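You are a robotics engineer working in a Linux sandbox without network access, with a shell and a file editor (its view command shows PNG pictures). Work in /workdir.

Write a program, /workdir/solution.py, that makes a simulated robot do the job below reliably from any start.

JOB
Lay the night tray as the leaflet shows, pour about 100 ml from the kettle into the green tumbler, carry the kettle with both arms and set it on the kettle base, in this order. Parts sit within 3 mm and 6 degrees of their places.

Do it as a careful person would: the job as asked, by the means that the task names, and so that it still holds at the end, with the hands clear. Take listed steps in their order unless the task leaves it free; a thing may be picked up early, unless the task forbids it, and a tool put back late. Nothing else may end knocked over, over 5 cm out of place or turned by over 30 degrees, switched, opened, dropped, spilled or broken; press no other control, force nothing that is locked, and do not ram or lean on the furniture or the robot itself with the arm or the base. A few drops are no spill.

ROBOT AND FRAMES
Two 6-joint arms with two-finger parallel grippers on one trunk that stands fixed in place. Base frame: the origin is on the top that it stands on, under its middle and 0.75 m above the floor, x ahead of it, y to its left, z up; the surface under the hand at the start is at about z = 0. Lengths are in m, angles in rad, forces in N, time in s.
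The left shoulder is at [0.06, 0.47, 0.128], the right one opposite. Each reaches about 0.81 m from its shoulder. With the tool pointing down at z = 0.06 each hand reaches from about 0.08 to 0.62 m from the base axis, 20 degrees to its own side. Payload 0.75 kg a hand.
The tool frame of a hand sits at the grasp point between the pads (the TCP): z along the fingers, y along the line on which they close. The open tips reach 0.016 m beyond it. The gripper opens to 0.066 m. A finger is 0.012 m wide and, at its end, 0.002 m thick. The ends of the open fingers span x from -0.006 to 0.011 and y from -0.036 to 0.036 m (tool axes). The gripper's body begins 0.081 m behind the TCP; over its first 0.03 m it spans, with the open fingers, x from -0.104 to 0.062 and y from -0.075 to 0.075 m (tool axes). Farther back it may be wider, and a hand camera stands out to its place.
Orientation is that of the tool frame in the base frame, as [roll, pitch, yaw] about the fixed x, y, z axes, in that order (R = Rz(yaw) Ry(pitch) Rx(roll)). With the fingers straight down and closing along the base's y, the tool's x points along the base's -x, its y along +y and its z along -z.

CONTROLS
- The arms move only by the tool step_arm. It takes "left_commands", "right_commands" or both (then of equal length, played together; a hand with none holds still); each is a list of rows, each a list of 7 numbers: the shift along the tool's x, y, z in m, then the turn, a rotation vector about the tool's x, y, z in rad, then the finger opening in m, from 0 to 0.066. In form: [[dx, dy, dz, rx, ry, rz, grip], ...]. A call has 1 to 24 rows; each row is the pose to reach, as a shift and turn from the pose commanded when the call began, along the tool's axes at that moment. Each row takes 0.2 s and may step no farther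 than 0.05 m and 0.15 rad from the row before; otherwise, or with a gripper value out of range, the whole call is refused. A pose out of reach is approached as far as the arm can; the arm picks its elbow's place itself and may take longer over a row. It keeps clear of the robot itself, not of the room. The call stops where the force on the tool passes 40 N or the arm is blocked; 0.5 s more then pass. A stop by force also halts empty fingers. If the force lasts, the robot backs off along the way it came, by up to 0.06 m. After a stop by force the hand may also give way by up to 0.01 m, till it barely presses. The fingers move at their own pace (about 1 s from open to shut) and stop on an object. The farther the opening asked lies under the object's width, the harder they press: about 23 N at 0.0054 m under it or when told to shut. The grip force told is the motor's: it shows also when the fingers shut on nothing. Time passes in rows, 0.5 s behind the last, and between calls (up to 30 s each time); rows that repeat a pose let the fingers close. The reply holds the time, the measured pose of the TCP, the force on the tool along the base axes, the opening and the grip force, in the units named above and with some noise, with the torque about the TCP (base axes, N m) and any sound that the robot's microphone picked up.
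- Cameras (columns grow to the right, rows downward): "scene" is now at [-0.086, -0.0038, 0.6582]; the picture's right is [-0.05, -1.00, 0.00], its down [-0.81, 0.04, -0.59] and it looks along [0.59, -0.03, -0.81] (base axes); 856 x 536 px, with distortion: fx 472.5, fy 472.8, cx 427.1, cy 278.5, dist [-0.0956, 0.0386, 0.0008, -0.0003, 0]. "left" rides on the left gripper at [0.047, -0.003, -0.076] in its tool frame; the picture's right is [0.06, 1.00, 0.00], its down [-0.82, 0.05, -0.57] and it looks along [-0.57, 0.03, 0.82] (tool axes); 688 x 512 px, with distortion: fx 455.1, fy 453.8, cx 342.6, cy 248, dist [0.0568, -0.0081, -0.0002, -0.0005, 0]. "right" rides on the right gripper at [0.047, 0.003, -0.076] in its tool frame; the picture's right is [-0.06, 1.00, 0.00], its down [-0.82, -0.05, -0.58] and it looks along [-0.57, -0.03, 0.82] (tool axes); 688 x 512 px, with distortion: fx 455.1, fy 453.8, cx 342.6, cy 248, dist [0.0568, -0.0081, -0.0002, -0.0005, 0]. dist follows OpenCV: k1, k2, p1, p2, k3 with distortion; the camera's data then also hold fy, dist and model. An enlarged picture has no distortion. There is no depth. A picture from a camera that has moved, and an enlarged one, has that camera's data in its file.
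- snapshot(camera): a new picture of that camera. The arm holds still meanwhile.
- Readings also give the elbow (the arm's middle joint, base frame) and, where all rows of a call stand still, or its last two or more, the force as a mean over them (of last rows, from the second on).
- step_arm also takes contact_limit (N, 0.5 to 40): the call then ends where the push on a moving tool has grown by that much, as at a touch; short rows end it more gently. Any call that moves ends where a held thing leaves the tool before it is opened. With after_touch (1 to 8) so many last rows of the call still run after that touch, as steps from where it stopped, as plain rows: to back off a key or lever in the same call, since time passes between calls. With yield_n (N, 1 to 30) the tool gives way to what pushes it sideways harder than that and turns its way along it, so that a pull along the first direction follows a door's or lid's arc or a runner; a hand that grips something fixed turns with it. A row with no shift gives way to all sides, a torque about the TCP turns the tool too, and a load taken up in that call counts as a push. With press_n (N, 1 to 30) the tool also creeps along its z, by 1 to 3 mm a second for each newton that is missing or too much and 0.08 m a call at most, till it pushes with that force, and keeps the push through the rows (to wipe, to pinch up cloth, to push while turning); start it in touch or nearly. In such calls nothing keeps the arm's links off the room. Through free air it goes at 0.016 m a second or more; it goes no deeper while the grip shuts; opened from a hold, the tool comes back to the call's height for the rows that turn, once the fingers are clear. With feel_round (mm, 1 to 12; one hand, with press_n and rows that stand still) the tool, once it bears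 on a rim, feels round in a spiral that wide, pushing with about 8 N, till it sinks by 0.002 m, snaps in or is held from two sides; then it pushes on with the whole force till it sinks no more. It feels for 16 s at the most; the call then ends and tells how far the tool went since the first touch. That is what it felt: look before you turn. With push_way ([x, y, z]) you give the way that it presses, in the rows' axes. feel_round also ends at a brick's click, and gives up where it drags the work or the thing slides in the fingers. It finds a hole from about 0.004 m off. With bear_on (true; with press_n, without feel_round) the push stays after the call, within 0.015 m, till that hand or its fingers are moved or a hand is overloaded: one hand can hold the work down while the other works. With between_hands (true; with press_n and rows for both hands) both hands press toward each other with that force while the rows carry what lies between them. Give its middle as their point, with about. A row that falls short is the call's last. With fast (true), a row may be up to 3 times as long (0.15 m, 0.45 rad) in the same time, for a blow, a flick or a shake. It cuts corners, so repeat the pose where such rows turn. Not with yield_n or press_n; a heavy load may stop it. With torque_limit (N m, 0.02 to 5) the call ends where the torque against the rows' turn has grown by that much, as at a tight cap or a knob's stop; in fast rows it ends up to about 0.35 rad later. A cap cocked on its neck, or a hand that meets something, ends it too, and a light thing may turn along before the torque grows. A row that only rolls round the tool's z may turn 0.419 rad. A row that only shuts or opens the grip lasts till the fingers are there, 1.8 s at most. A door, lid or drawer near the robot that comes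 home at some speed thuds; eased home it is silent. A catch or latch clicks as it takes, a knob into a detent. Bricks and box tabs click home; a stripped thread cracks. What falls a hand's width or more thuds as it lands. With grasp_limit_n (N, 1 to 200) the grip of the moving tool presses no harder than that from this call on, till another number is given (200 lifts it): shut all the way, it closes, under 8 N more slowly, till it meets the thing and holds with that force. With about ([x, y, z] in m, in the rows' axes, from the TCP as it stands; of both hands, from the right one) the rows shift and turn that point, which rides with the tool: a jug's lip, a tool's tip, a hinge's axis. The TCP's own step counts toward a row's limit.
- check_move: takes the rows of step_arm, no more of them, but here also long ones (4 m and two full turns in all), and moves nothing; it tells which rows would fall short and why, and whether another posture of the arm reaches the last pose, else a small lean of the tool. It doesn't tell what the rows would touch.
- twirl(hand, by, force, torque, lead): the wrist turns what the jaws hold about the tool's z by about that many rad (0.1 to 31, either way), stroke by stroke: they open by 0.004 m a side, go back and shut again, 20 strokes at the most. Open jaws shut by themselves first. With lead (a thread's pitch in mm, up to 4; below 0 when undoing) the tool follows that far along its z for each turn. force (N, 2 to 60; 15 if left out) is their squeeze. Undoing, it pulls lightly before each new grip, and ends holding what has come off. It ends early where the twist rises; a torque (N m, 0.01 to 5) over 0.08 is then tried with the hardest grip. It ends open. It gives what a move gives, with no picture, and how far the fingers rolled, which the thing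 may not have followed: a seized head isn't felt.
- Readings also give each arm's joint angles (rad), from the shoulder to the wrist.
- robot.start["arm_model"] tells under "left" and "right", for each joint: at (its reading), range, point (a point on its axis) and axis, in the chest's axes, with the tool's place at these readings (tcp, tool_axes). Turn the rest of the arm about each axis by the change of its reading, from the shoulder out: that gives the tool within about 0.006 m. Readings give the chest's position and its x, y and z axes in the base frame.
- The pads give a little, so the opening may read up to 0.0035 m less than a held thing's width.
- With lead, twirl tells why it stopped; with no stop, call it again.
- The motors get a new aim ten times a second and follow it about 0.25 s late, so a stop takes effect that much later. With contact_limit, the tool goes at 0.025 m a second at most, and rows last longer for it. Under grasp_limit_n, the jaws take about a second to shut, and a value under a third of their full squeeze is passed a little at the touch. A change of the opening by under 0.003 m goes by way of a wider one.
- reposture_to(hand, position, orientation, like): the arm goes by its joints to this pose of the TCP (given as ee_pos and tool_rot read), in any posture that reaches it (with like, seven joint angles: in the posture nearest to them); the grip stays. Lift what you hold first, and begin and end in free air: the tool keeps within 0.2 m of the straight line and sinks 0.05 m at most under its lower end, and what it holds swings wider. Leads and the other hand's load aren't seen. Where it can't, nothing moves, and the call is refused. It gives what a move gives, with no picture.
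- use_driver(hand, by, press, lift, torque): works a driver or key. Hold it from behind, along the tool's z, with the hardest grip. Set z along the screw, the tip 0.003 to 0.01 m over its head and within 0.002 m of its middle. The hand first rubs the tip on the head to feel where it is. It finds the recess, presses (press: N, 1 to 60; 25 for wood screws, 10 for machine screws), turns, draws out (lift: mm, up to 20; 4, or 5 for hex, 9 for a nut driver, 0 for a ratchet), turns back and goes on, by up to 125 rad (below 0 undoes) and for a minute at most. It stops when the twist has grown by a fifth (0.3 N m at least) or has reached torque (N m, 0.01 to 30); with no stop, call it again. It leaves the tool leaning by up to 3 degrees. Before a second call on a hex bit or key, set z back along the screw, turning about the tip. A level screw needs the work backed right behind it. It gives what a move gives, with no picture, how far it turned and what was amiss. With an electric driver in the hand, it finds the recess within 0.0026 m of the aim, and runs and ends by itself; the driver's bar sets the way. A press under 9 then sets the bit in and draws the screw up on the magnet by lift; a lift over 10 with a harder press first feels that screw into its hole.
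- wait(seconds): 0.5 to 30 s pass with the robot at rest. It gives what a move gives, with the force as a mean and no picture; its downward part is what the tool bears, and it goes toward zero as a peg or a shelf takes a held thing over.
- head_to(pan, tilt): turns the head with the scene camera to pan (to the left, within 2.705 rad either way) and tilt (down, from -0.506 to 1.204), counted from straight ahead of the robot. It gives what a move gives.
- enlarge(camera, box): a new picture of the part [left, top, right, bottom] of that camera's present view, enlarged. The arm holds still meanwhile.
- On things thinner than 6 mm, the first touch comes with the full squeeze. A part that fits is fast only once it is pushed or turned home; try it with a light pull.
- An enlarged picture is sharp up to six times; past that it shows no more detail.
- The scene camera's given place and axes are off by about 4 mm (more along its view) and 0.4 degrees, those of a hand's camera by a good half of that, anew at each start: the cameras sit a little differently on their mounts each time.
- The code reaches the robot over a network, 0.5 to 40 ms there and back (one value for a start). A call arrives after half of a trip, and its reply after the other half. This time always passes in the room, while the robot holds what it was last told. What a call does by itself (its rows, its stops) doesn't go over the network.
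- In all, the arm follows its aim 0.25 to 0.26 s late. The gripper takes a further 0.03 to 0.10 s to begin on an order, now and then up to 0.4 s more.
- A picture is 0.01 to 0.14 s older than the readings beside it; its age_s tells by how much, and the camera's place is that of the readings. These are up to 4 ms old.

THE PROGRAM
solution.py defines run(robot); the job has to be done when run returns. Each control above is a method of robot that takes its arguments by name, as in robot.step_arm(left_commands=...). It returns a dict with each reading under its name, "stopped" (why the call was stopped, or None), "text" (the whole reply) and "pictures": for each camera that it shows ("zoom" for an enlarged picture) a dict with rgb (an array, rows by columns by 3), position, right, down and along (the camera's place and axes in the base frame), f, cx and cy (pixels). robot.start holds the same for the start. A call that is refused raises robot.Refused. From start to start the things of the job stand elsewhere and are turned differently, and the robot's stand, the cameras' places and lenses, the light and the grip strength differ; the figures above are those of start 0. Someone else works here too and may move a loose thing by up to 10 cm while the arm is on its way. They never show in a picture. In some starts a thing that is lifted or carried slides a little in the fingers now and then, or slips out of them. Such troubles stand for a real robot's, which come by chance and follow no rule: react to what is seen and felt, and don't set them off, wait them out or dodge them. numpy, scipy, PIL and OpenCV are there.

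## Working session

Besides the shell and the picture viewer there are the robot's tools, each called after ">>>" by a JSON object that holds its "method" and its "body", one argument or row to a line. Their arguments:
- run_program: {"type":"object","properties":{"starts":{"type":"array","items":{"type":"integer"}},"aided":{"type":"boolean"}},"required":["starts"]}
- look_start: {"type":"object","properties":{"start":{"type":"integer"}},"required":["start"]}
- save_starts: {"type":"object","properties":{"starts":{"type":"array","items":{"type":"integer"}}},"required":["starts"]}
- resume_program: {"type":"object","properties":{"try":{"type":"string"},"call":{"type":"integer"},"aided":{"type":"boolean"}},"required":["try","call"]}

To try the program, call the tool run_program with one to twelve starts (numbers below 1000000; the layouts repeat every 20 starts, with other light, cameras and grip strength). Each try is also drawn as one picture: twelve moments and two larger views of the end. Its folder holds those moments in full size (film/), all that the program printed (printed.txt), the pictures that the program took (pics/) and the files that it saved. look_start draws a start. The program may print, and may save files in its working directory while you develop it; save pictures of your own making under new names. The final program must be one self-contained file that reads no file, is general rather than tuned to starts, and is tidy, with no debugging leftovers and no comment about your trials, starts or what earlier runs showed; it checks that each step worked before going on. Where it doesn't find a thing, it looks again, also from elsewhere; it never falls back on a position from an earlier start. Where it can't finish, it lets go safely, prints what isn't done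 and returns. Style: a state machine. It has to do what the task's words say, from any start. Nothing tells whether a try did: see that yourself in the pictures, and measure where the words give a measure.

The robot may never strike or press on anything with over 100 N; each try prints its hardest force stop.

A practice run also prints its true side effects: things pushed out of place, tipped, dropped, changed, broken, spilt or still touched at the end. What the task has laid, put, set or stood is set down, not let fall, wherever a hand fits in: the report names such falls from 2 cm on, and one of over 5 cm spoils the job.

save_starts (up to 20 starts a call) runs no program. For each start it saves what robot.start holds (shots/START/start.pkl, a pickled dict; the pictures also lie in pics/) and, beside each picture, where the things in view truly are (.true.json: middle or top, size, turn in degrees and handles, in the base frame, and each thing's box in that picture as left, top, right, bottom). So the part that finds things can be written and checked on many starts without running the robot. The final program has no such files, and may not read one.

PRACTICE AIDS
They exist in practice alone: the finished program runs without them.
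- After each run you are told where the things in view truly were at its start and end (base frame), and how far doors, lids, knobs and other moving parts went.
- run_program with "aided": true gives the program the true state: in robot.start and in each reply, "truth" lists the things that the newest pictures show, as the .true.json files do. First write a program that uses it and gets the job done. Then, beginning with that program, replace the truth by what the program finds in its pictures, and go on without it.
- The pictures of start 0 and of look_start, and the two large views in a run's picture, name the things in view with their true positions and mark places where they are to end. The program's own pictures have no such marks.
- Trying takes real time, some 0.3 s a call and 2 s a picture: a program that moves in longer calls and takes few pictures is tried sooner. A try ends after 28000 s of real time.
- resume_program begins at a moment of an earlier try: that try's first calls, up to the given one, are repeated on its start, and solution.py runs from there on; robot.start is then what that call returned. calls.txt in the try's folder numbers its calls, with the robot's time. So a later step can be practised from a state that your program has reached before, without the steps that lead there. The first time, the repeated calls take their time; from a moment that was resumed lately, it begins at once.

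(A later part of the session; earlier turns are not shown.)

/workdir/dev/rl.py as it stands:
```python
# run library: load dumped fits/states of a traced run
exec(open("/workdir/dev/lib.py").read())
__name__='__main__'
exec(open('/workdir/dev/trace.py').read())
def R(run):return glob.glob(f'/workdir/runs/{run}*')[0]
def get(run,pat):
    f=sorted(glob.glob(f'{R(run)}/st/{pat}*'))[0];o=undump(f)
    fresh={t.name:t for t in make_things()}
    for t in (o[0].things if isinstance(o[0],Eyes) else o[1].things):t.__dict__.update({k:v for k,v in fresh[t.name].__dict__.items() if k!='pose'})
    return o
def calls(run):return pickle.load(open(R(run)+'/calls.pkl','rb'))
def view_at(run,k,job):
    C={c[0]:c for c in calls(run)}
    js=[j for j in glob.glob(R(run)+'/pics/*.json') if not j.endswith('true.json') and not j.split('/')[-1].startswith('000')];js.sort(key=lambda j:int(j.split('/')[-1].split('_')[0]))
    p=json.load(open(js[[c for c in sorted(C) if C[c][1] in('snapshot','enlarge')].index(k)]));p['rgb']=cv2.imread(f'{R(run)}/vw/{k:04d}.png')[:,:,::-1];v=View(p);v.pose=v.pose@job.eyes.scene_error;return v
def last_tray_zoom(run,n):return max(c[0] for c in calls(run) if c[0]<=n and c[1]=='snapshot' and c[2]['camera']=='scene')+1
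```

```bash
cd /workdir && cut -c1-230 runs/018_start77/trace.txt | grep -v "flow\|level" | head -230
```

```text
 325 BRING_KETTLE tumbler clock0 real0 cpu2
 327    carry 4.4 felt3.1 t525.8 miss [ 2.  2.  2.  3. -1.  4.] off [ 2.  5.  5.  3. -1.  7.] w [39.5, 32.5] F [ 7. -1. -5.  5.  2. -7.] [([0.472, 0.251, 0.131], -92.0, 3)]
 328    carry 8.9 felt7.7 t527.9 miss [-1.  1.  1.  0. -1.  2.] off [ 1.  5.  5.  3. -2.  9.] w [39.5, 32.5] F [ 8. -2. -5.  4.  4. -6.] [([0.458, 0.24, 0.145], -91.0, 7)]
 329    STOP stopped in row 10 (left hand): the held thing left the tool; the commanded pose is now the measured one
 329    TROUBLE stopped in row 10 (left hand): the held thing left the tool; the commanded pose is now the measured one
 329 RECOVER tumbler clock531 real28 cpu2
 330 FREE_HAND tumbler clock532 real32 cpu2
 333    grip (0.066,) ['65.5 0.1N']
 336    match kettle q0.45 w0.00 seen1433 [ 87.5 -57.9  10. ]mm [ -1.5 -22.8   8.6]deg
 336    match kettle q0.39 w0.00 seen1512 [ 82.4 -73.4  13.6]mm [ -6.8 -20.2   4.7]deg
 336    match kettle q0.34 w0.00 seen1696 [140.4  -8.  -11.9]mm [ -5.6 -44.  -20.9]deg
 336    match kettle q0.41 w0.00 seen1389 [ 84.8 -56.5   7.6]mm [  0.2 -20.8  12.6]deg
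 336    match kettle q0.34 w0.00 seen1630 [143.   -9.7  -8.4]mm [  0.7 -46.5 -28.9]deg
 336    match kettle q0.42 w0.00 seen1514 [ 83.8 -53.2   4. ]mm [ -2.1 -24.2  12.8]deg
 336    match kettle q0.43 w0.00 seen1483 [ 95.1 -59.3   4.3]mm [ -4.  -25.1   7.2]deg
 336    match kettle q0.38 w0.00 seen1381 [ 83.3 -78.1  15.6]mm [ -5.7 -18.9   9.8]deg
 336    match kettle q0.33 w0.00 seen1498 [ 99.4 -68.8  -6. ]mm [-10.2 -28.6   9.5]deg
 336    match kettle q0.33 w0.00 seen1521 [150.8 -28.6 -11.4]mm [-12.3 -49.  -24.7]deg
 336 REACH_KETTLE tumbler clock537 real53 cpu4
 340    match kettle q0.45 w0.00 seen1419 [ 0.7  0.9 -0.1]mm [-0.1 -0.2 -1.2]deg
 343    settle 3 calls [-0.9  3.6  9.4] [-0.5 -0.5  0.2]
 344    settle 1 calls [-0.3  4.4  9.1] [-0.3 -0.2 -0.1]
 344 GRASP_KETTLE tumbler clock547 real93 cpu4
 346    grip (0.0,) ['41.6 33.0N', '31.2 33.1N']
 349    match kettle q0.48 w0.00 seen1245 [-0.9 -1.3 -1. ]mm [-1.   0.4 -0.3]deg
 350    carry 14.0 felt23.9 t551.0 miss [-2. -5. -2.  0. -1. -6.] off [-1. -2. -1.  0. -0. -2.] w [41.6, 31.7] F [-5.  6. -9. -4. -6. -2.] [([0.426, 0.217, 0.143], -82.0, 26)]
 351    carry 14.0 felt24.0 t551.8 miss [-3. -4. -1. -1.  0. -5.] off [-2. -4. -1. -0. -0. -4.] w [41.6, 31.7] F [-6.  7. -9.  1. -2. -6.] [([0.428, 0.216, 0.145], -82.0, 26)]
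 352    carry 14.0 felt23.6 t552.5 miss [-3. -3. -0. -1.  1. -4.] off [-3. -5. -1. -1. -0. -6.] w [41.6, 31.7] F [-4.  8. -6.  3. -1. -6.] [([0.428, 0.215, 0.151], -82.0, 26)]
 353    carry 14.0 felt23.1 t553.3 miss [-2. -2.  1.  0.  1. -2.] off [-4. -6. -1. -1.  0. -7.] w [41.6, 31.7] F [  2.   3. -10.  -0.  -3.  -5.] [([0.427, 0.215, 0.157], -82.0, 25)]
 354    carry 14.0 felt22.6 t554.0 miss [-1. -2. -0.  1. -0. -2.] off [-5. -7. -1. -0. -0. -8.] w [41.6, 31.7] F [  3.   4. -10.  -1.  -2.  -5.] [([0.426, 0.216, 0.163], -82.0, 25)]
 355    carry 14.0 felt16.4 t555.0 miss [ 2.  1. -5.  2. -2. -3.] off [-4. -6. -3.  0. -1. -9.] w [41.6, 31.7] F [ -6.   8. -11.   5.   2.  -6.] [([0.426, 0.217, 0.169], -85.0, 18)]
 356    carry 14.0 felt12.8 t555.7 miss [ 1.  2. -1.  2. -0.  1.] off [-3. -5. -4.  1. -1. -9.] w [41.6, 31.7] F [ -6.   6. -13.   2.  -1.  -0.] [([0.427, 0.215, 0.166], -87.0, 15)]
 359    match kettle q0.45 w0.00 seen1296 [-0.3 -1.4 -3.5]mm [0.1 0.4 2.7]deg
 359 BRING_KETTLE tumbler clock556 real140 cpu5
 361    STOP stopped in row 3 (left hand): the held thing left the tool; the commanded pose is now the measured one
 361    TROUBLE stopped in row 3 (left hand): the held thing left the tool; the commanded pose is now the measured one
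 361 RECOVER tumbler clock558 real148 cpu5
 362 FREE_HAND tumbler clock559 real151 cpu5
 365    grip (0.066,) ['65.5 0.1N']
 368    match kettle q0.37 w0.00 seen1543 [ 23.  -13.5 -39.8]mm [ -8.1 -15.2   3. ]deg
 368    match kettle q0.39 w0.00 seen1538 [ 13.3 -24.2 -23.1]mm [-6.1 -6.1 -2. ]deg
 368    match kettle q0.42 w0.00 seen1443 [ 25.7 -12.5 -34.4]mm [ -3.6 -12.2  -0.9]deg
 368    match kettle q0.45 w0.00 seen1344 [ 21.3 -14.1 -25.2]mm [-1.  -9.6 -1.7]deg
 368    match kettle q0.38 w0.00 seen1461 [ 13.5 -19.4 -26.1]mm [-3.3 -7.4  3. ]deg
 368    match kettle q0.36 w0.00 seen1527 [ 51.1  -8.4 -52.9]mm [-17.5 -27.5 -15. ]deg
 368    match kettle q0.37 w0.00 seen1581 [ 27.8 -21.5 -48. ]mm [-11.5 -21.5  -8.7]deg
 368    match kettle q0.38 w0.00 seen1566 [ 12.2  -4.3 -32.6]mm [ -1.3 -10.8   5.9]deg
 368    match kettle q0.35 w0.00 seen1572 [ 22.4 -20.7 -33.7]mm [-9.3 -9.5 -9.3]deg
 368    match kettle q0.32 w0.00 seen1717 [ 71.1  43.  -64. ]mm [ -6.5 -34.6 -35.9]deg
 368 REACH_KETTLE tumbler clock563 real172 cpu7
 372    match kettle q0.44 w0.00 seen1366 [ 2.3  1.7 -0.1]mm [-0.2 -0.6 -0.9]deg
 375    settle 3 calls [0.8 1.9 6.1] [-0.7 -0.2 -0.2]
 376    settle 1 calls [-0.1  1.5  6.8] [-0.5  0.1 -0.4]
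 376 GRASP_KETTLE tumbler clock573 real214 cpu7
 378    grip (0.0,) ['0.0 23.8N', '31.2 33.1N']
 381    match kettle q0.48 w0.00 seen1265 [-4.  -1.   0.5]mm [-1.2  0.8  0.3]deg
 381    TROUBLE a hand has missed the kettle's handle
 381 RECOVER tumbler clock576 real229 cpu8
 382 FREE_HAND tumbler clock578 real234 cpu8
 385    grip (0.066,) ['66.0 0.0N']
 388    match kettle q0.45 w0.00 seen1536 [ -6.3   1.6 -10.4]mm [-3.2 -0.6  3.5]deg
 388    match kettle q0.37 w0.00 seen1527 [-12.   -7.9  -1.7]mm [-3.3  4.1  3.6]deg
 388    match kettle q0.39 w0.00 seen1534 [-13.3  -9.   -1.5]mm [-2.5  4.3  9.2]deg
 388    match kettle q0.38 w0.00 seen1644 [ -9.1   0.  -18. ]mm [-6.6 -3.3  6.9]deg
 388    match kettle q0.32 w0.00 seen1829 [ 35.6  62.4 -49.3]mm [ -6.7 -24.1 -32.5]deg
 388    match kettle q0.32 w0.00 seen1623 [ 38.2  53.4 -41.2]mm [ -4.4 -20.6 -31.3]deg
 388    match kettle q0.43 w0.00 seen1649 [-9.   3.8 -9.3]mm [-3.3 -1.2  8.3]deg
 388    match kettle q0.35 w0.00 seen1532 [ 24.3   9.1 -40.6]mm [-17.8 -17.  -12.3]deg
 388    match kettle q0.32 w0.00 seen1634 [ 40.7  38.3 -47.6]mm [-12.9 -18.8 -27.6]deg
 388    match kettle q0.44 w0.00 seen1420 [-4.5  1.8 -4.5]mm [0.2 2.2 2.5]deg
 388 REACH_KETTLE tumbler clock583 real260 cpu10
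 392    match kettle q0.47 w0.00 seen1476 [-1.1  1.5 -2.1]mm [1.4 1.5 1.3]deg
 395    settle 3 calls [0.1 1.7 4.8] [-0.2 -0.2  0.1]
 396    settle 1 calls [0.1 1.3 6.8] [-0.2 -0.1  0.2]
 396 GRASP_KETTLE tumbler clock592 real298 cpu10
 398    grip (0.0,) ['42.1 32.8N', '31.2 33.5N']
 401    match kettle q0.51 w0.00 seen1262 [ 2.1 -0.4  3.4]mm [-2.2 -1.  -2.6]deg
 402    carry 15.0 felt26.3 t596.2 miss [-3. -4. -0.  3. -1. -3.] off [-1. -2. -0.  1. -0. -1.] w [42.1, 31.5] F [-5.  4. -8.  0. -0. -6.] [([0.426, 0.208, 0.141], -88.0, 25)]
 403    carry 15.0 felt26.2 t597.0 miss [-4. -4. -2.  1. -1. -5.] off [-3. -3. -1.  2. -1. -3.] w [42.1, 31.2] F [ 1.  4. -9. -0. -2. -5.] [([0.427, 0.208, 0.147], -88.0, 25)]
 404    carry 15.0 felt25.8 t597.7 miss [-3. -4.  0.  1. -2. -3.] off [-4. -5. -1.  2. -2. -4.] w [42.1, 31.2] F [ 3.  6. -8. -2. -6. -6.] [([0.426, 0.208, 0.151], -87.0, 25)]
 405    carry 15.0 felt25.6 t598.5 miss [-3. -2.  1.  1. -0. -2.] off [-5. -6. -1.  2. -2. -5.] w [42.1, 31.2] F [ 3.  6. -8. -2. -4. -6.] [([0.427, 0.207, 0.158], -87.0, 25)]
 406    carry 15.0 felt24.2 t599.2 miss [-1. -1. -0.  2. -1. -1.] off [-6. -6. -1.  3. -2. -5.] w [42.1, 31.2] F [ 4.  5. -8. -3. -3. -6.] [([0.425, 0.208, 0.162], -87.0, 25)]
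 407    carry 15.0 felt21.3 t600.0 miss [-1. -1. -1.  2. -1. -1.] off [-6. -7. -1.  4. -2. -6.] w [42.1, 31.2] F [ 6.  4. -6.  1.  1. -6.] [([0.423, 0.209, 0.167], -87.0, 22)]
 408    carry 15.0 felt18.1 t601.0 miss [-0. -1. -1.  2. -1. -2.] off [-7. -7. -2.  4. -3. -7.] w [42.1, 31.2] F [ 4.  8. -7.  2.  0. -6.] [([0.422, 0.211, 0.172], -88.0, 19)]
 409    carry 15.0 felt14.9 t601.8 miss [-1. -1. -3. -0. -1. -3.] off [-7. -8. -3.  4. -3. -8.] w [42.1, 31.2] F [ 4.  7. -6. -2. -5. -3.] [([0.422, 0.212, 0.178], -89.0, 16)]
 412    match kettle q0.52 w0.00 seen1160 [4.2 0.3 0.1]mm [ 0.8 -1.4 -0.2]deg
 412 BRING_KETTLE tumbler clock602 real342 cpu11
 414    carry 19.2 felt17.1 t605.0 miss [-0.  4.  1. -0.  1.  4.] off [-7. -5. -2.  4. -3. -5.] w [42.1, 31.2] F [ 8. -1. -2.  2.  4. -6.] [([0.389, 0.184, 0.194], -86.0, 18)]
 415    carry 23.3 felt22.2 t607.6 miss [1. 3. 0. 1. 1. 2.] off [-6. -4. -2.  5. -2. -4.] w [42.1, 30.9] F [ 8. -5. -1.  2.  5. -6.] [([0.353, 0.156, 0.216], -84.0, 24)]
 416    carry 27.5 felt28.3 t609.6 miss [-2. -0.  0. -1.  1. -1.] off [-7. -4. -2.  4. -2. -5.] w [42.1, 30.4] F [ 8. -3. -2.  1.  4. -5.] [([0.325, 0.13, 0.212], -82.0, 31)]
 417    carry 31.7 felt32.4 t611.4 miss [-1.  0.  2. -0.  1.  1.] off [-8. -4. -1.  4. -1. -4.] w [42.1, 30.4] F [ 7. -3. -2.  0.  5. -5.] [([0.303, 0.112, 0.214], -81.0, 35)]
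 418    carry 35.8 felt36.6 t612.7 miss [1. 1. 1. 1. 2. 0.] off [-8. -3.  0.  5. -0. -4.] w [42.1, 30.4] F [ 7. -6. -2.  1.  6. -4.] [([0.287, 0.101, 0.219], -80.0, 39)]
 419    carry 40.0 felt40.5 t614.1 miss [ 0.  1.  2. -0.  1.  1.] off [-7. -3.  1.  4.  1. -4.] w [42.1, 30.4] F [ 8. -9. -2.  1.  8. -4.] [([0.279, 0.095, 0.22], -80.0, 43)]
 422    match kettle q0.46 w0.00 seen1224 [ 3.5  4.2 -1.3]mm [ 1.3 -1.2 -0.8]deg
 423 TILT tumbler clock614 real391 cpu12
 425    carry 44.0 felt45.1 t616.2 miss [ 2.  0.  0. -0.  1. -2.] off [-6. -2.  1.  4.  1. -5.] w [42.1, 30.4] F [ 7. -8. -1. -3. -1. -4.] [([0.277, 0.095, 0.222], -79.0, 47)]
 429    carry 48.0 felt49.4 t619.4 miss [ 2. -0. -1.  0.  1. -4.] off [-5. -3.  1.  4.  2. -8.] w [42.1, 30.4] F [ 5. -5. -1. -4. -4. -6.] [([0.277, 0.096, 0.224], -80.0, 51)]
 433    carry 51.6 felt52.4 t622.5 miss [ 2.  0. -1. -0.  1. -3.] off [-4. -2. -0.  4.  2. -9.] w [42.1, 30.2] F [ 6. -7. -0. -3. -2. -4.] [([0.278, 0.098, 0.221], -80.0, 54)]
 437    carry 54.8 felt54.8 t625.7 miss [ 2.  1.  1. -2.  1.  1.] off [-3. -2.  0.  3.  3. -9.] w [41.9, 30.2] F [ 4. -7. -1. -3. -2. -5.] [([0.279, 0.1, 0.216], -80.0, 57)]
 441    carry 57.7 felt57.6 t628.8 miss [ 1.  1. -1. -2.  1. -1.] off [-2. -1. -0.  2.  3. -9.] w [41.9, 30.2] F [ 3. -7. -0. -2. -3. -6.] [([0.28, 0.103, 0.217], -80.0, 59)]
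 445    carry 60.2 felt60.3 t632.0 miss [ 2.  1. -0. -0.  1. -0.] off [-1. -1. -0.  2.  4. -9.] w [41.9, 30.2] F [ 2. -7. -1. -2. -1. -7.] [([0.278, 0.104, 0.216], -80.0, 62)]
 449    carry 62.5 felt62.0 t635.1 miss [ 2.  1. -1. -1.  0.  1.] off [ 0. -0. -0.  1.  4. -9.] w [41.9, 30.2] F [ 3. -9. -1. -2. -0. -5.] [([0.279, 0.107, 0.214], -80.0, 64)]
 453    carry 64.6 felt64.2 t638.3 miss [ 1.  1. -1. -1.  0. -0.] off [ 1.  0. -1.  1.  4. -9.] w [41.9, 30.2] F [ 3. -8. -1. -1. -1. -6.] [([0.279, 0.109, 0.212], -80.0, 66)]
 457    carry 66.4 felt65.7 t641.3 miss [ 0.  1. -1. -1.  1.  1.] off [ 1.  1. -1. -0.  4. -8.] w [41.9, 30.2] F [  3. -10.  -1.  -1.   2.  -6.] [([0.279, 0.111, 0.21], -80.0, 68)]
 461    carry 68.1 felt67.5 t644.2 miss [ 1.  1. -1.  0.  0.  1.] off [ 2.  1. -2.  0.  5. -8.] w [41.9, 30.4] F [  2. -12.  -0.  -1.   3.  -6.] [([0.278, 0.112, 0.209], -80.0, 70)]
 465    carry 69.8 felt69.3 t647.2 miss [ 1. -0. -1.  1. -0.  0.] off [ 2.  1. -2.  0.  4. -8.] w [41.9, 30.4] F [  2. -11.  -0.  -1.   1.  -7.] [([0.278, 0.115, 0.209], -80.0, 72)]
 469    carry 71.5 felt71.0 t650.1 miss [ 0. -1. -1.  0. -1.  0.] off [ 3.  1. -3.  1.  4. -8.] w [41.9, 30.4] F [  3. -10.   0.  -1.   1.  -7.] [([0.278, 0.117, 0.209], -80.0, 73)]
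 473    carry 73.2 felt72.3 t653.1 miss [-0. -1. -0. -1. -1.  2.] off [ 2.  0. -3.  0.  4. -6.] w [41.9, 30.4] F [  3. -10.   1.  -2.   0.  -9.] [([0.28, 0.12, 0.21], -81.0, 75)]
 476 FILL tumbler clock655 real767 cpu15
 478    carry 73.8 felt73.0 t656.0 miss [-0. -1. -1. -0. -1.  1.] off [ 2. -0. -3.  0.  3. -6.] w [41.9, 30.4] F [  3. -10.  -0.  -2.   0.  -7.] [([0.279, 0.12, 0.212], -80.0, 76)]
 489    carry 74.4 felt73.6 t664.2 miss [-0. -0. -0. -0. -0.  2.] off [ 2. -0. -4. -0.  3. -5.] w [41.6, 30.4] F [ 2. -8.  1. -2.  1. -8.] [([0.279, 0.121, 0.212], -80.0, 76)]
 498    carry 75.0 felt74.7 t670.9 miss [-1. -0. -1. -0. -0. -0.] off [ 2. -1. -4. -0.  3. -5.] w [41.6, 30.4] F [ 4. -6.  2. -2. -1. -9.] [([0.28, 0.121, 0.215], -81.0, 78)]
 512 MEASURE tumbler clock681 real1682 cpu17
 513    carry 71.5 felt71.6 t682.6 miss [ 1. -2.  1.  2. -2.  1.] off [ 2. -2. -3.  1.  2. -4.] w [41.6, 30.4] F [-2. -2. -4.  4. 11. -7.] [([0.278, 0.117, 0.207], -81.0, 74)]
 514    carry 71.5 felt71.3 t683.4 miss [ 1. -1. -0.  2. -1.  0.] off [ 3. -2. -3.  2.  1. -4.] w [41.6, 30.4] F [-3. -3. -4.  3. 13. -7.] [([0.278, 0.117, 0.208], -81.0, 74)]
 516 RETURN_KETTLE tumbler clock686 real1780 cpu18
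 517    carry 66.9 felt66.5 t687.7 miss [-1.  1.  1.  0.  1.  1.] off [ 2. -2. -3.  2.  2. -3.] w [41.1, 30.4] F [-2. -0. -4.  2. 10. -6.] [([0.28, 0.109, 0.209], -81.0, 69)]
 518    STOP stopped in row 2 (left hand): the held thing left the tool; the commanded pose is now the measured one
 518    TROUBLE stopped in row 2 (left hand): the held thing left the tool; the commanded pose is now the measured one
 518 RECOVER tumbler clock688 real1825 cpu18
 519 FREE_HAND tumbler clock690 real1856 cpu18
 522    grip (0.066,) ['66.0 0.0N']
 525    match kettle q0.40 w0.00 seen1051 [  9.7  13.9 -37.6]mm [ 6.2 -7.9  8.7]deg
 525    match kettle q0.36 w0.00 seen1260 [  9.9  39.2 -37.2]mm [11.9 -8.9  1.6]deg
 525    match kettle q0.51 w0.00 seen1000 [  8.6  14.5 -41. ]mm [ 1.8 -5.8 -2.3]deg
 525    match kettle q0.35 w0.00 seen1119 [  9.7  22.2 -25.3]mm [ 19.8 -14.3   3.6]deg
 525    match kettle q0.39 w0.00 seen1131 [ 14.6  19.8 -36.4]mm [  9.  -13.6  12.8]deg
 525    match kettle q0.38 w0.00 seen1278 [ 13.4  56.7 -32. ]mm [12.9 -9.4 -7.1]deg
 525    match kettle q0.33 w0.00 seen1047 [ 24.1   4.6 -38.6]mm [  9.9 -19.4   1. ]deg
 525    match kettle q0.39 w0.00 seen1057 [  3.2  -8.4 -32.9]mm [ 4.1 -2.1 13.7]deg
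 525    match kettle q0.41 w0.00 seen1018 [  5.9  17.7 -35.4]mm [ 6.8 -3.9 -0. ]deg
 525    match kettle q0.38 w0.00 seen1103 [ 13.3  38.  -33.7]mm [ 11.3 -12.7   3.7]deg
 525 REACH_KETTLE tumbler clock694 real2023 cpu20
 529    match kettle q0.47 w0.00 seen1055 [-1.8 -3.2 -3.7]mm [-0.6  0.5  0. ]deg
 532    settle 3 calls [-0.7  1.8  1.7] [-0.6  0.   0.1]
 533    settle 1 calls [0.6 2.1 1.6] [-0.1  0.  -0. ]
 533 GRASP_KETTLE tumbler clock705 real2308 cpu21
 535    grip (0.0,) ['42.1 32.3N', '30.2 32.9N']
 538    match kettle q0.47 w0.00 seen909 [-1.5 -0.5  0.4]mm [ 0.2 -0.2  0.5]deg
 539    carry 53.0 felt81.9 t709.5 miss [-1.  0.  2.  1.  0. -8.] off [-0.  0.  1.  0.  0. -3.] w [42.1, 30.4] F [ 1.  1. -2. -3. -8. -9.] [([0.284, 0.077, 0.197], 2.0, 90)]
 540    carry 53.0 felt81.6 t710.3 miss [-1. -0.  3.  0. -1. -6.] off [-1. -0.  2.  0. -0. -6.] w [42.1, 30.2] F [ 1.  2. -4. -3. -8. -7.] [([0.284, 0.079, 0.198], -4.0, 90)]
 541    carry 53.0 felt80.5 t711.1 miss [-1. -2.  1.  0. -2. -6.] off [-1. -1.  2.  0. -1. -8.] w [42.1, 30.4] F [  2.   4.  -3.  -0.  -2. -10.] [([0.285, 0.082, 0.205], -33.0, 88)]
 542    carry 53.0 felt80.3 t711.8 miss [-1. -1.  1.  1. -1. -6.] off [ -2.  -1.   2.   1.  -1. -10.] w [42.1, 30.4] F [ 2.  4. -4.  0. -1. -8.] [([0.285, 0.081, 0.212], -36.0, 88)]
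 543    carry 53.0 felt80.0 t712.6 miss [-1. -1.  1.  0. -1. -4.] off [ -2.  -2.   3.   1.  -2. -12.] w [42.1, 30.4] F [ 2.  4. -5.  0. -2. -8.] [([0.285, 0.081, 0.216], -38.0, 88)]
 544    carry 53.0 felt73.5 t713.3 miss [-0. -0. -0. -0. -0. -0.] off [ -2.  -2.   3.   1.  -2. -12.] w [42.1, 30.4] F [ 2.  2. -3.  2.  6. -3.] [([0.282, 0.09, 0.215], -66.0, 81)]
 545    carry 53.0 felt69.9 t714.1 miss [-0.  0. -2. -0.  0. -1.] off [ -2.  -1.   2.   1.  -2. -13.] w [42.1, 30.2] F [-1. -1. -6.  3.  7. -2.] [([0.281, 0.093, 0.218], -70.0, 77)]
 546    carry 53.0 felt65.9 t715.1 miss [ 1.  1. -2.  1.  1. -0.] off [ -2.  -1.   2.   1.  -2. -13.] w [41.9, 30.4] F [-3. -0. -5.  3. 10. -4.] [([0.278, 0.099, 0.22], -73.0, 71)]
 547    carry 53.0 felt62.4 t715.9 miss [ 0.  1. -2. -1.  0. -0.] off [ -2.  -1.   1.   1.  -1. -13.] w [41.9, 30.2] F [-3.  2. -6.  2.  6. -4.] [([0.278, 0.103, 0.221], -74.0, 68)]
 548    carry 53.0 felt59.2 t716.6 miss [ 0.  0. -0.  1.  0.  1.] off [ -2.  -1.   1.   1.  -1. -13.] w [41.3, 30.2] F [-4.  1. -7.  3.  8. -4.] [([0.275, 0.107, 0.222], -74.0, 64)]
 549    carry 53.0 felt55.6 t717.4 miss [ 1.  1. -1.  2.  0.  0.] off [ -2.  -0.   0.   2.  -1. -13.] w [41.3, 30.2] F [-2.  0. -8.  2.  9. -4.] [([0.273, 0.109, 0.223], -75.0, 60)]
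 550    carry 53.0 felt52.5 t718.2 miss [ 0.  1. -2.  0.  0. -1.] off [ -2.  -0.  -0.   2.  -1. -13.] w [41.3, 29.9] F [-4.  0. -8.  1.  2. -1.] [([0.272, 0.111, 0.225], -75.0, 57)]
 553    match kettle q0.45 w0.00 seen1139 [-1.5 -9.7  3.8]mm [-3.  -0.1  1.7]deg
 553 RETURN_KETTLE tumbler clock718 real2643 cpu22
 554    carry 48.3 felt46.6 t720.1 miss [-0.  1. -3.  0. -0.  0.] off [ -2.   1.  -2.   2.  -1. -13.] w [41.3, 29.6] F [-4.  5. -8.  4.  5. -2.] [([0.275, 0.106, 0.229], -78.0, 50)]
 555    carry 43.6 felt43.1 t721.5 miss [-0.  1. -1.  1.  0.  0.] off [ -2.   1.  -2.   3.  -1. -13.] w [41.3, 29.9] F [-2.  4. -8.  4.  6. -2.] [([0.274, 0.103, 0.228], -78.0, 47)]
 556    carry 38.9 felt39.7 t722.9 miss [-1. -0. -2. -0.  1. -3.] off [ -3.   1.  -3.   3.  -1. -15.] w [41.1, 29.6] F [-4.  6. -7. -1. -5. -3.] [([0.278, 0.103, 0.228], -78.0, 43)]
 557    carry 34.1 felt34.3 t724.3 miss [-0.  0.  1.  1.  0.  1.] off [ -3.   1.  -3.   3.  -0. -14.] w [41.1, 29.6] F [-4.  7. -9. -1. -8. -2.] [([0.288, 0.111, 0.223], -78.0, 38)]
 558    carry 29.4 felt29.5 t725.9 miss [-1. -1.  1. -0. -0.  0.] off [ -4.   0.  -3.   3.  -1. -14.] w [41.1, 29.4] F [-4.  9. -8. -2. -8. -3.] [([0.31, 0.126, 0.218], -80.0, 33)]
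 559    carry 24.7 felt24.7 t727.9 miss [-0. -0. -1.  0. -0. -1.] off [ -4.   0.  -3.   3.  -1. -14.] w [41.1, 29.1] F [ -3.   8. -10.  -2.  -9.  -2.] [([0.339, 0.15, 0.224], -81.0, 29)]
 560    carry 20.0 felt19.8 t730.9 miss [ 1. -0. -2.  1. -1. -1.] off [ -3.   0.  -4.   4.  -1. -15.] w [41.1, 29.1] F [ -5.  10.  -8.  -2. -11.  -3.] [([0.376, 0.18, 0.206], -83.0, 24)]
 563    match kettle q0.50 w0.00 seen1065 [ 7.  -9.6  1.9]mm [-2.1 -3.   1.2]deg
 564    carry 16.0 felt14.9 t734.0 miss [ 0. -0. -1. -0. -2.  0.] off [ -3.   0.  -4.   3.  -2. -15.] w [41.1, 28.9] F [ -6.  10.  -7.  -2. -12.  -3.] [([0.415, 0.207, 0.182], -87.0, 16)]
 565    carry 12.0 felt11.4 t736.5 miss [ 1. -0.  0. -0. -2.  1.] off [ -3.  -0.  -4.   3.  -3. -14.] w [41.1, 28.6] F [ -4.  10.  -5.  -4. -14.  -3.] [([0.442, 0.228, 0.159], -88.0, 13)]
 566    carry 8.0 felt7.2 t738.9 miss [ 0.  1.  0.  0. -1.  1.] off [ -3.   0.  -4.   3.  -4. -14.] w [41.1, 28.6] F [ -6.  10.  -5.  -3. -14.  -3.] [([0.462, 0.243, 0.138], -89.0, 9)]
 567    carry 4.0 felt3.5 t740.7 miss [ 1. -1.  0.  1. -2.  1.] off [ -2.  -0.  -4.   4.  -5. -13.] w [41.1, 28.6] F [ -7.  10.  -6.  -3. -14.  -2.] [([0.474, 0.253, 0.128], -90.0, 6)]
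 568    carry 0.0 felt1.6 t742.0 miss [ 0.  2. -0. -0.  0.  0.] off [ -2.   1.  -4.   4.  -5. -13.] w [41.1, 28.6] F [ -6.  11.  -6.  -2. -13.  -1.] [([0.484, 0.256, 0.13], -91.0, 2)]
 568 SET_DOWN tumbler clock742 real3192 cpu23
 569    carry -3.0 felt1.7 t742.9 miss [ 0.  1.  0.  0. -1.  1.] off [ -2.   1.  -4.   4.  -5. -13.] w [41.1, 28.6] F [  6.   0.   0.  -2. -12.  -2.] [([0.484, 0.257, 0.123], -91.0, 2)]
 572    match kettle q0.54 w0.00 seen1060 [ 7.9 -4.1 -1.7]mm [-0.7 -2.   2.6]deg
 573    carry -3.0 felt1.5 t744.2 miss [-0. -1. -0. -0.  0. -0.] off [ -2.   1.  -4.   3.  -5. -13.] w [41.1, 28.6] F [  7.   3.   1.  -2. -15.  -2.] [([0.485, 0.26, 0.124], -94.0, 1)]
 576    match kettle q0.56 w0.00 seen1044 [-0.4 -1.2  1.1]mm [-0.2  0.4  0. ]deg
 577    carry -6.0 felt1.9 t745.6 miss [ 0. -1. -0.  1. -1.  0.] off [ -2.   1.  -4.   4.  -6. -13.] w [41.1, 28.6] F [  5.   4.   1.  -2. -14.  -2.] [([0.485, 0.261, 0.116], -94.0, 1)]
 578    carry -8.5 felt1.8 t746.3 miss [-1. -1. -1.  0. -1. -1.] off [ -2.   0.  -4.   4.  -6. -14.] w [41.1, 28.6] F [  0.   7.  -0.  -3. -15.  -2.] [([0.486, 0.261, 0.111], -94.0, 1)]
 579    carry -10.5 felt1.7 t747.1 miss [-1.  0. -3. -1. -1. -2.] off [ -2.   0.  -4.   4.  -6. -14.] w [41.1, 28.6] F [  3.   3.  12.  -4. -14.  -1.] [([0.487, 0.26, 0.108], -94.0, 1)]
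 580    carry -12.0 felt1.6 t747.9 miss [-1.  1. -6. -1. -1. -6.] off [ -2.   0.  -4.   4.  -6. -14.] w [40.8, 28.6] F [  2.   1.  14.  -8. -16.   2.] [([0.487, 0.26, 0.108], -94.0, 1)]
 581    carry -12.5 felt1.4 t748.6 miss [-1.  0. -7. -1. -1. -7.] off [ -2.   0.  -4.   4.  -6. -14.] w [40.8, 28.6] F [-0.  0. 12. -3. -5.  1.] [([0.487, 0.26, 0.108], -94.0, 1)]
 584    match kettle q0.53 w0.00 seen1035 [-1.   0.7  1.4]mm [ 0.2  0.6 -0.1]deg
 584 LET_GO tumbler clock749 real3515 cpu25
 586    grip (0.066,) ['65.8 0.0N', '66.0 0.1N']
 588 LOOK tumbler clock756 real3602 cpu25
 595    match_seated card holder q0.21 w0.00 seen76 [-0.   0.1  0.1]mm [-0.1  0.1 -0.2]deg
 595    match_seated tin q0.23 w0.00 seen212 [0.2 0.2 0.2]mm [-0.2 -0.   0. ]deg
 595    match_seated card q0.21 w0.00 seen442 [11.6  0.6  0.1]mm [-4.6  0.1 -0.2]deg
 595    match_seated honey jar q0.72 w0.00 seen337 [-0.  -0.3 -0.4]mm [ 0.3  0.  -0. ]deg
 595    match_seated tumbler q0.69 w0.00 seen436 [ 0.1 -0.3 -0.4]mm [-0.2  0.6  0. ]deg
 595    not confirmed: card q0.33
 596    not confirmed: card q0.14
 597    measure card q0.42 w0.13 seen575 (array([198.7,  99.9,  53.1]), 'lean14')
 598    measure card q0.36 w0.26 seen257 (array([ 18.2, -23.5,  31.1]), 'lean7')
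 599    measure card q0.29 w0.12 seen622 (array([ 318.2, -453.2,   30.6]), 'lean3')
 600    measure card q0.47 w0.17 seen330 (array([ 238.1, -462. ,   32.7]), 'lean5')
 600    not confirmed: tin q0.26
 601    not confirmed: tin q0.25
 602    measure tin q0.77 w0.40 seen281 (array([283.7, 180.1,  40.9]), 'lean89')
 602 CHOOSE tumbler clock773 real3732 cpu39
 603    plan card right cost2.5 final1 lean14>20 h46 roll0 from[ 240.7 -463.9    2.8] to[223.3 112.8  19.6]
 603 REACH card clock773 real3738 cpu39
 606    match_before_hand card q0.43 w0.00 seen230 [-1.4  2.4  0.1]mm [-0.3 -0.1 -3.6]deg
 607    STOP stopped in row 5 (right hand): the force on the tool passed its limit at 50 N (the readings are from after the stop); the commanded pose is now the measured one
 607    TROUBLE stopped in row 5 (right hand): the force on the tool passed its limit at 50 N (the readings are from after the stop); the commanded pose is now the measured one
 607 RECOVER card clock796 real3770 cpu39
 610    grip (np.float64(0.018999999999996),) ['18.7 0.1N']
 611 LOOK card clock801 real3785 cpu39
 616    match_seated card holder q0.15 w0.00 seen382 [0.3 0.1 0. ]mm [-0.1  0.1 -0.1]deg
 616    match_seated honey jar q0.73 w0.00 seen337 [-0.1 -0.3 -0.4]mm [0.2 0.1 0. ]deg
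 616    match_seated tumbler q0.69 w0.00 seen436 [ 0.1 -0.4 -0.3]mm [-0.3  0.6  0. ]deg
 616 CHOOSE card clock809 real3818 cpu40
 617    not confirmed: card holder q0.37
 618    measure card holder q0.54 w0.20 seen321 (array([204.8, 109.3,  36. ]), 'lean64')
 619    measure card holder q0.81 w0.49 seen395 (array([180. ,  98.2,  22.1]), 'lean104')
 619    plan card holder None
 619    plan card holder None
 619    plan card holder None
 619    plan card holder None
 619    TROUBLE no way to take the card holder
 619 RECOVER card holder clock809 real3849 cpu50
 619 LOOK card holder clock809 real3849 cpu50
 621    match_seated honey jar q0.73 w0.00 seen337 [-0.  -0.3 -0.4]mm [ 0.2  0.1 -0. ]deg
 621    match_seated tumbler q0.69 w0.00 seen436 [ 0.1 -0.4 -0.3]mm [-0.3  0.7  0. ]deg
 621    not confirmed: card q0.38
 622    not confirmed: card q0.40
 623    measure card q0.33 w0.14 seen576 (array([ 268.9, -484.2,   32.2]), 'lean4')
 624    measure card q0.27 w0.13 seen670 (array([ 309.1, -472.6,   30.2]), 'lean3')
 625    measure card q0.35 w0.26 seen270 (array([ 12.3, -26.4,  31.4]), 'lean7')
 626    measure card q0.42 w0.13 seen388 (array([181.2, 159.6,  31.1]), 'lean13')
 626 CHOOSE card holder clock809 real3898 cpu54
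 627    plan card holder None
 627    plan card holder None
 627    plan card holder None
 627    plan card holder None
```

View /workdir/runs/018_start77/film.png

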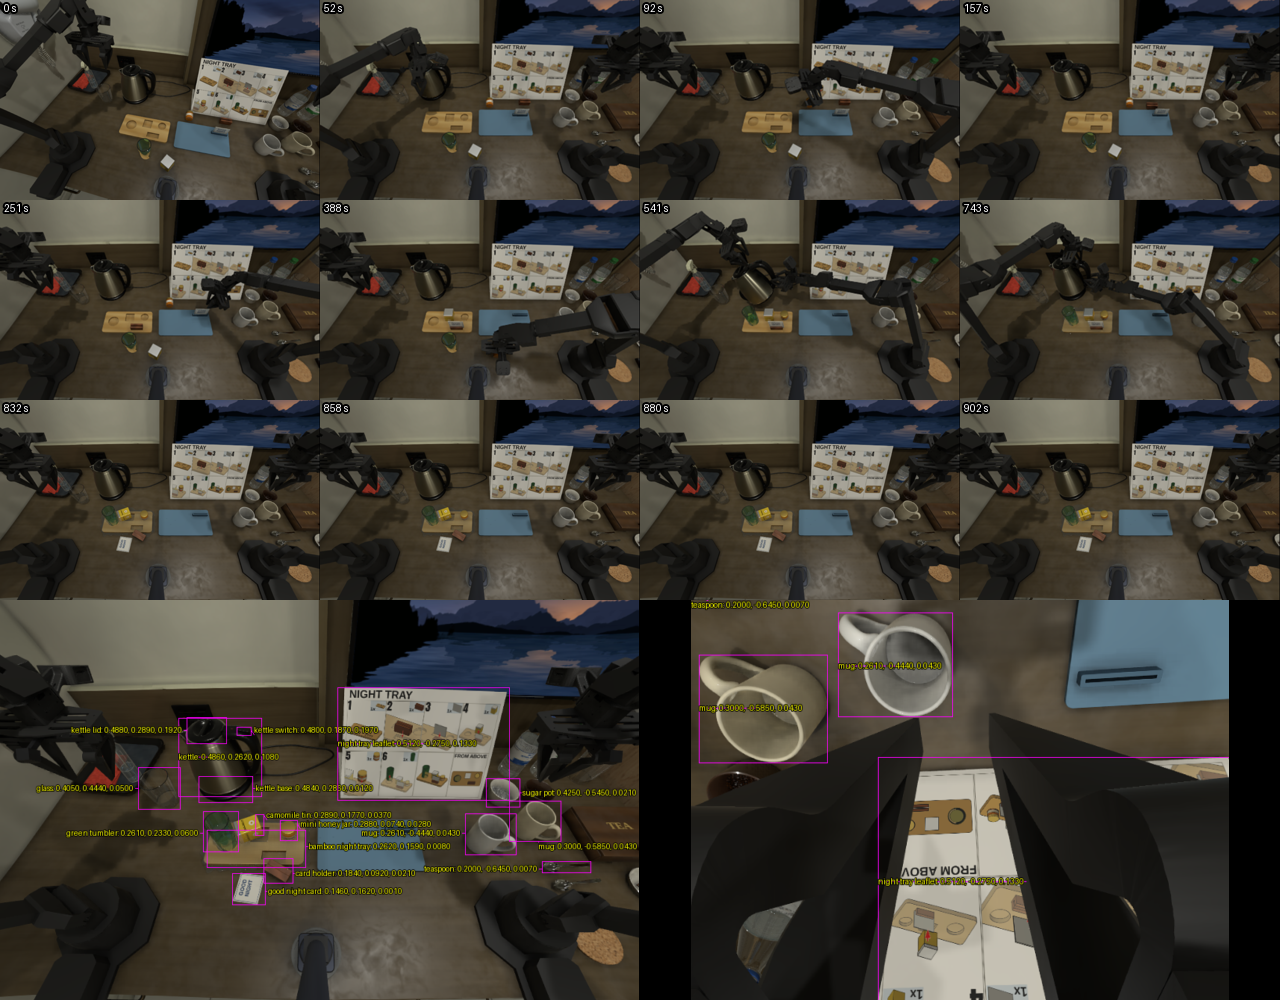

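```bash
cd /workdir && cat dev/k4.py dev/ov.py dev/k1.py; ls runs/018_start77/ov | head -40
```

```text
exec(open('/workdir/dev/rl.py').read())
run=sys.argv[1]
C={c[0]:c for c in calls(run)}
for f in sorted(glob.glob(R(run)+'/st/s*')):
    if not any(k in f for k in('bring','set_down','let_go','return')): continue
    name,job=undump(f); n=int(f.split('/')[-1][1:5]); c=job.carrier
    T={o['name']:o for o in C[n][3]['truth']}
    up=(np.array(T['kettle lid']['centre'])-T['kettle base']['centre'])*1e3 if 'kettle lid' in T and 'kettle base' in T else None
    print(n,name,'stage',round(c.stage,1),'true',T['kettle']['centre'],T['kettle']['yaw'],T['kettle']['tilt'],'lid-base',up,'believed',off(c.course.pose(c.stage),job.kettle.pose))
    for k,arm in enumerate(job.rig.arms):
        print('     ',arm.side,'grip at',c.grips[k][:3,3]*1e3,'y',(c.grips[k][:3,1]*57).round(0),'hand off wanted (kettle axes)',turned(inverse(job.kettle.pose),untwist(arm.tool()@inverse(c.tools(c.stage)[k]))[3:])/DEG)
# ov.py run cols width pattern...  -> v/a.png
import sys,glob,cv2,numpy as np
run=glob.glob(f'/workdir/runs/{sys.argv[1]}*')[0];cols=int(sys.argv[2]);W=int(sys.argv[3]);fs=[]
for p in sys.argv[4:]:
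    fs+=sorted(glob.glob(f'{run}/vw/{p[1:].zfill(4)}*.png')) if p[0]=='p' else sorted(glob.glob(f'{run}/film/{p[1:]}*.png')) if p[0]=='f' else sorted(glob.glob(f'{run}/ov/{p.zfill(4) if p.isdigit() else p}*.jpg'))
ims=[cv2.imread(f) for f in fs]
ims=[cv2.resize(i,(W,int(i.shape[0]*W/i.shape[1])),interpolation=cv2.INTER_AREA) for i in ims];H=max(i.shape[0] for i in ims)
ims=[np.pad(i,((0,H-i.shape[0]),(0,0),(0,0))) for i in ims]
while len(ims)%cols:ims.append(ims[0]*0)
cv2.imwrite('/workdir/v/a.png',np.vstack([np.hstack(ims[i:i+cols]) for i in range(0,len(ims),cols)]));print([f.split('/')[-1] for f in fs])
import pickle,sys,glob,numpy as np
np.set_printoptions(precision=3,suppress=True,linewidth=200)
run,a,b=sys.argv[1],int(sys.argv[2]),int(sys.argv[3])
calls=pickle.load(open(glob.glob(f'runs/{run}*/calls.pkl')[0],'rb'))
for n,name,kw,r,st in calls:
    if a<=n<=b:
        print(n,name,{k:(len(v) if isinstance(v,list) else v) for k,v in kw.items()},'t',r.get('clock'))
        for s in ('left','right'):
            if s+'_ee_pos' in r: print('   ',s,r[s+'_ee_pos'],r[s+'_tool_rot'],'F',r[s+'_contact_force'],'M',r[s+'_moment'],'w',r[s+'_grip_width'],r[s+'_gripper_force'],'q',r[s+'_joint angles'])
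        if r.get('stopped'): print('   ',r['text'][:300].replace('\n',' | '))
        for o in r.get('truth') or []:
            if any(x in o['name'] for x in sys.argv[4:]): print('      ',{k:o[k] for k in o if k in('name','centre','yaw','tilt')})
0336_match_kettle.jpg
0340_match_kettle.jpg
0349_match_kettle.jpg
0359_match_kettle.jpg
0368_match_kettle.jpg
0372_match_kettle.jpg
0381_match_kettle.jpg
0388_match_kettle.jpg
0392_match_kettle.jpg
0401_match_kettle.jpg
0412_match_kettle.jpg
0422_match_kettle.jpg
0525_match_kettle.jpg
0529_match_kettle.jpg
0538_match_kettle.jpg
0553_match_kettle.jpg
0563_match_kettle.jpg
0572_match_kettle.jpg
0576_match_kettle.jpg
0584_match_kettle.jpg
0595_seated_card.jpg
0595_seated_holder.jpg
0595_seated_jar.jpg
0595_seated_tin.jpg
0595_seated_tumbler.jpg
0597_e_card.jpg
0598_e_card.jpg
0599_e_card.jpg
0600_e_card.jpg
0602_e_tin.jpg
0606_before_hand_card.jpg
0616_seated_holder.jpg
0616_seated_jar.jpg
0616_seated_tumbler.jpg
0618_e_holder.jpg
0619_e_holder.jpg
0621_seated_jar.jpg
0621_seated_tumbler.jpg
0623_e_card.jpg
0624_e_card.jpg
```

```bash
cd /workdir && python dev/ov.py 018_start77 1 1400 0349 0359 0381 0401
```

```text
['0349_match_kettle.jpg', '0359_match_kettle.jpg', '0381_match_kettle.jpg', '0401_match_kettle.jpg']
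```

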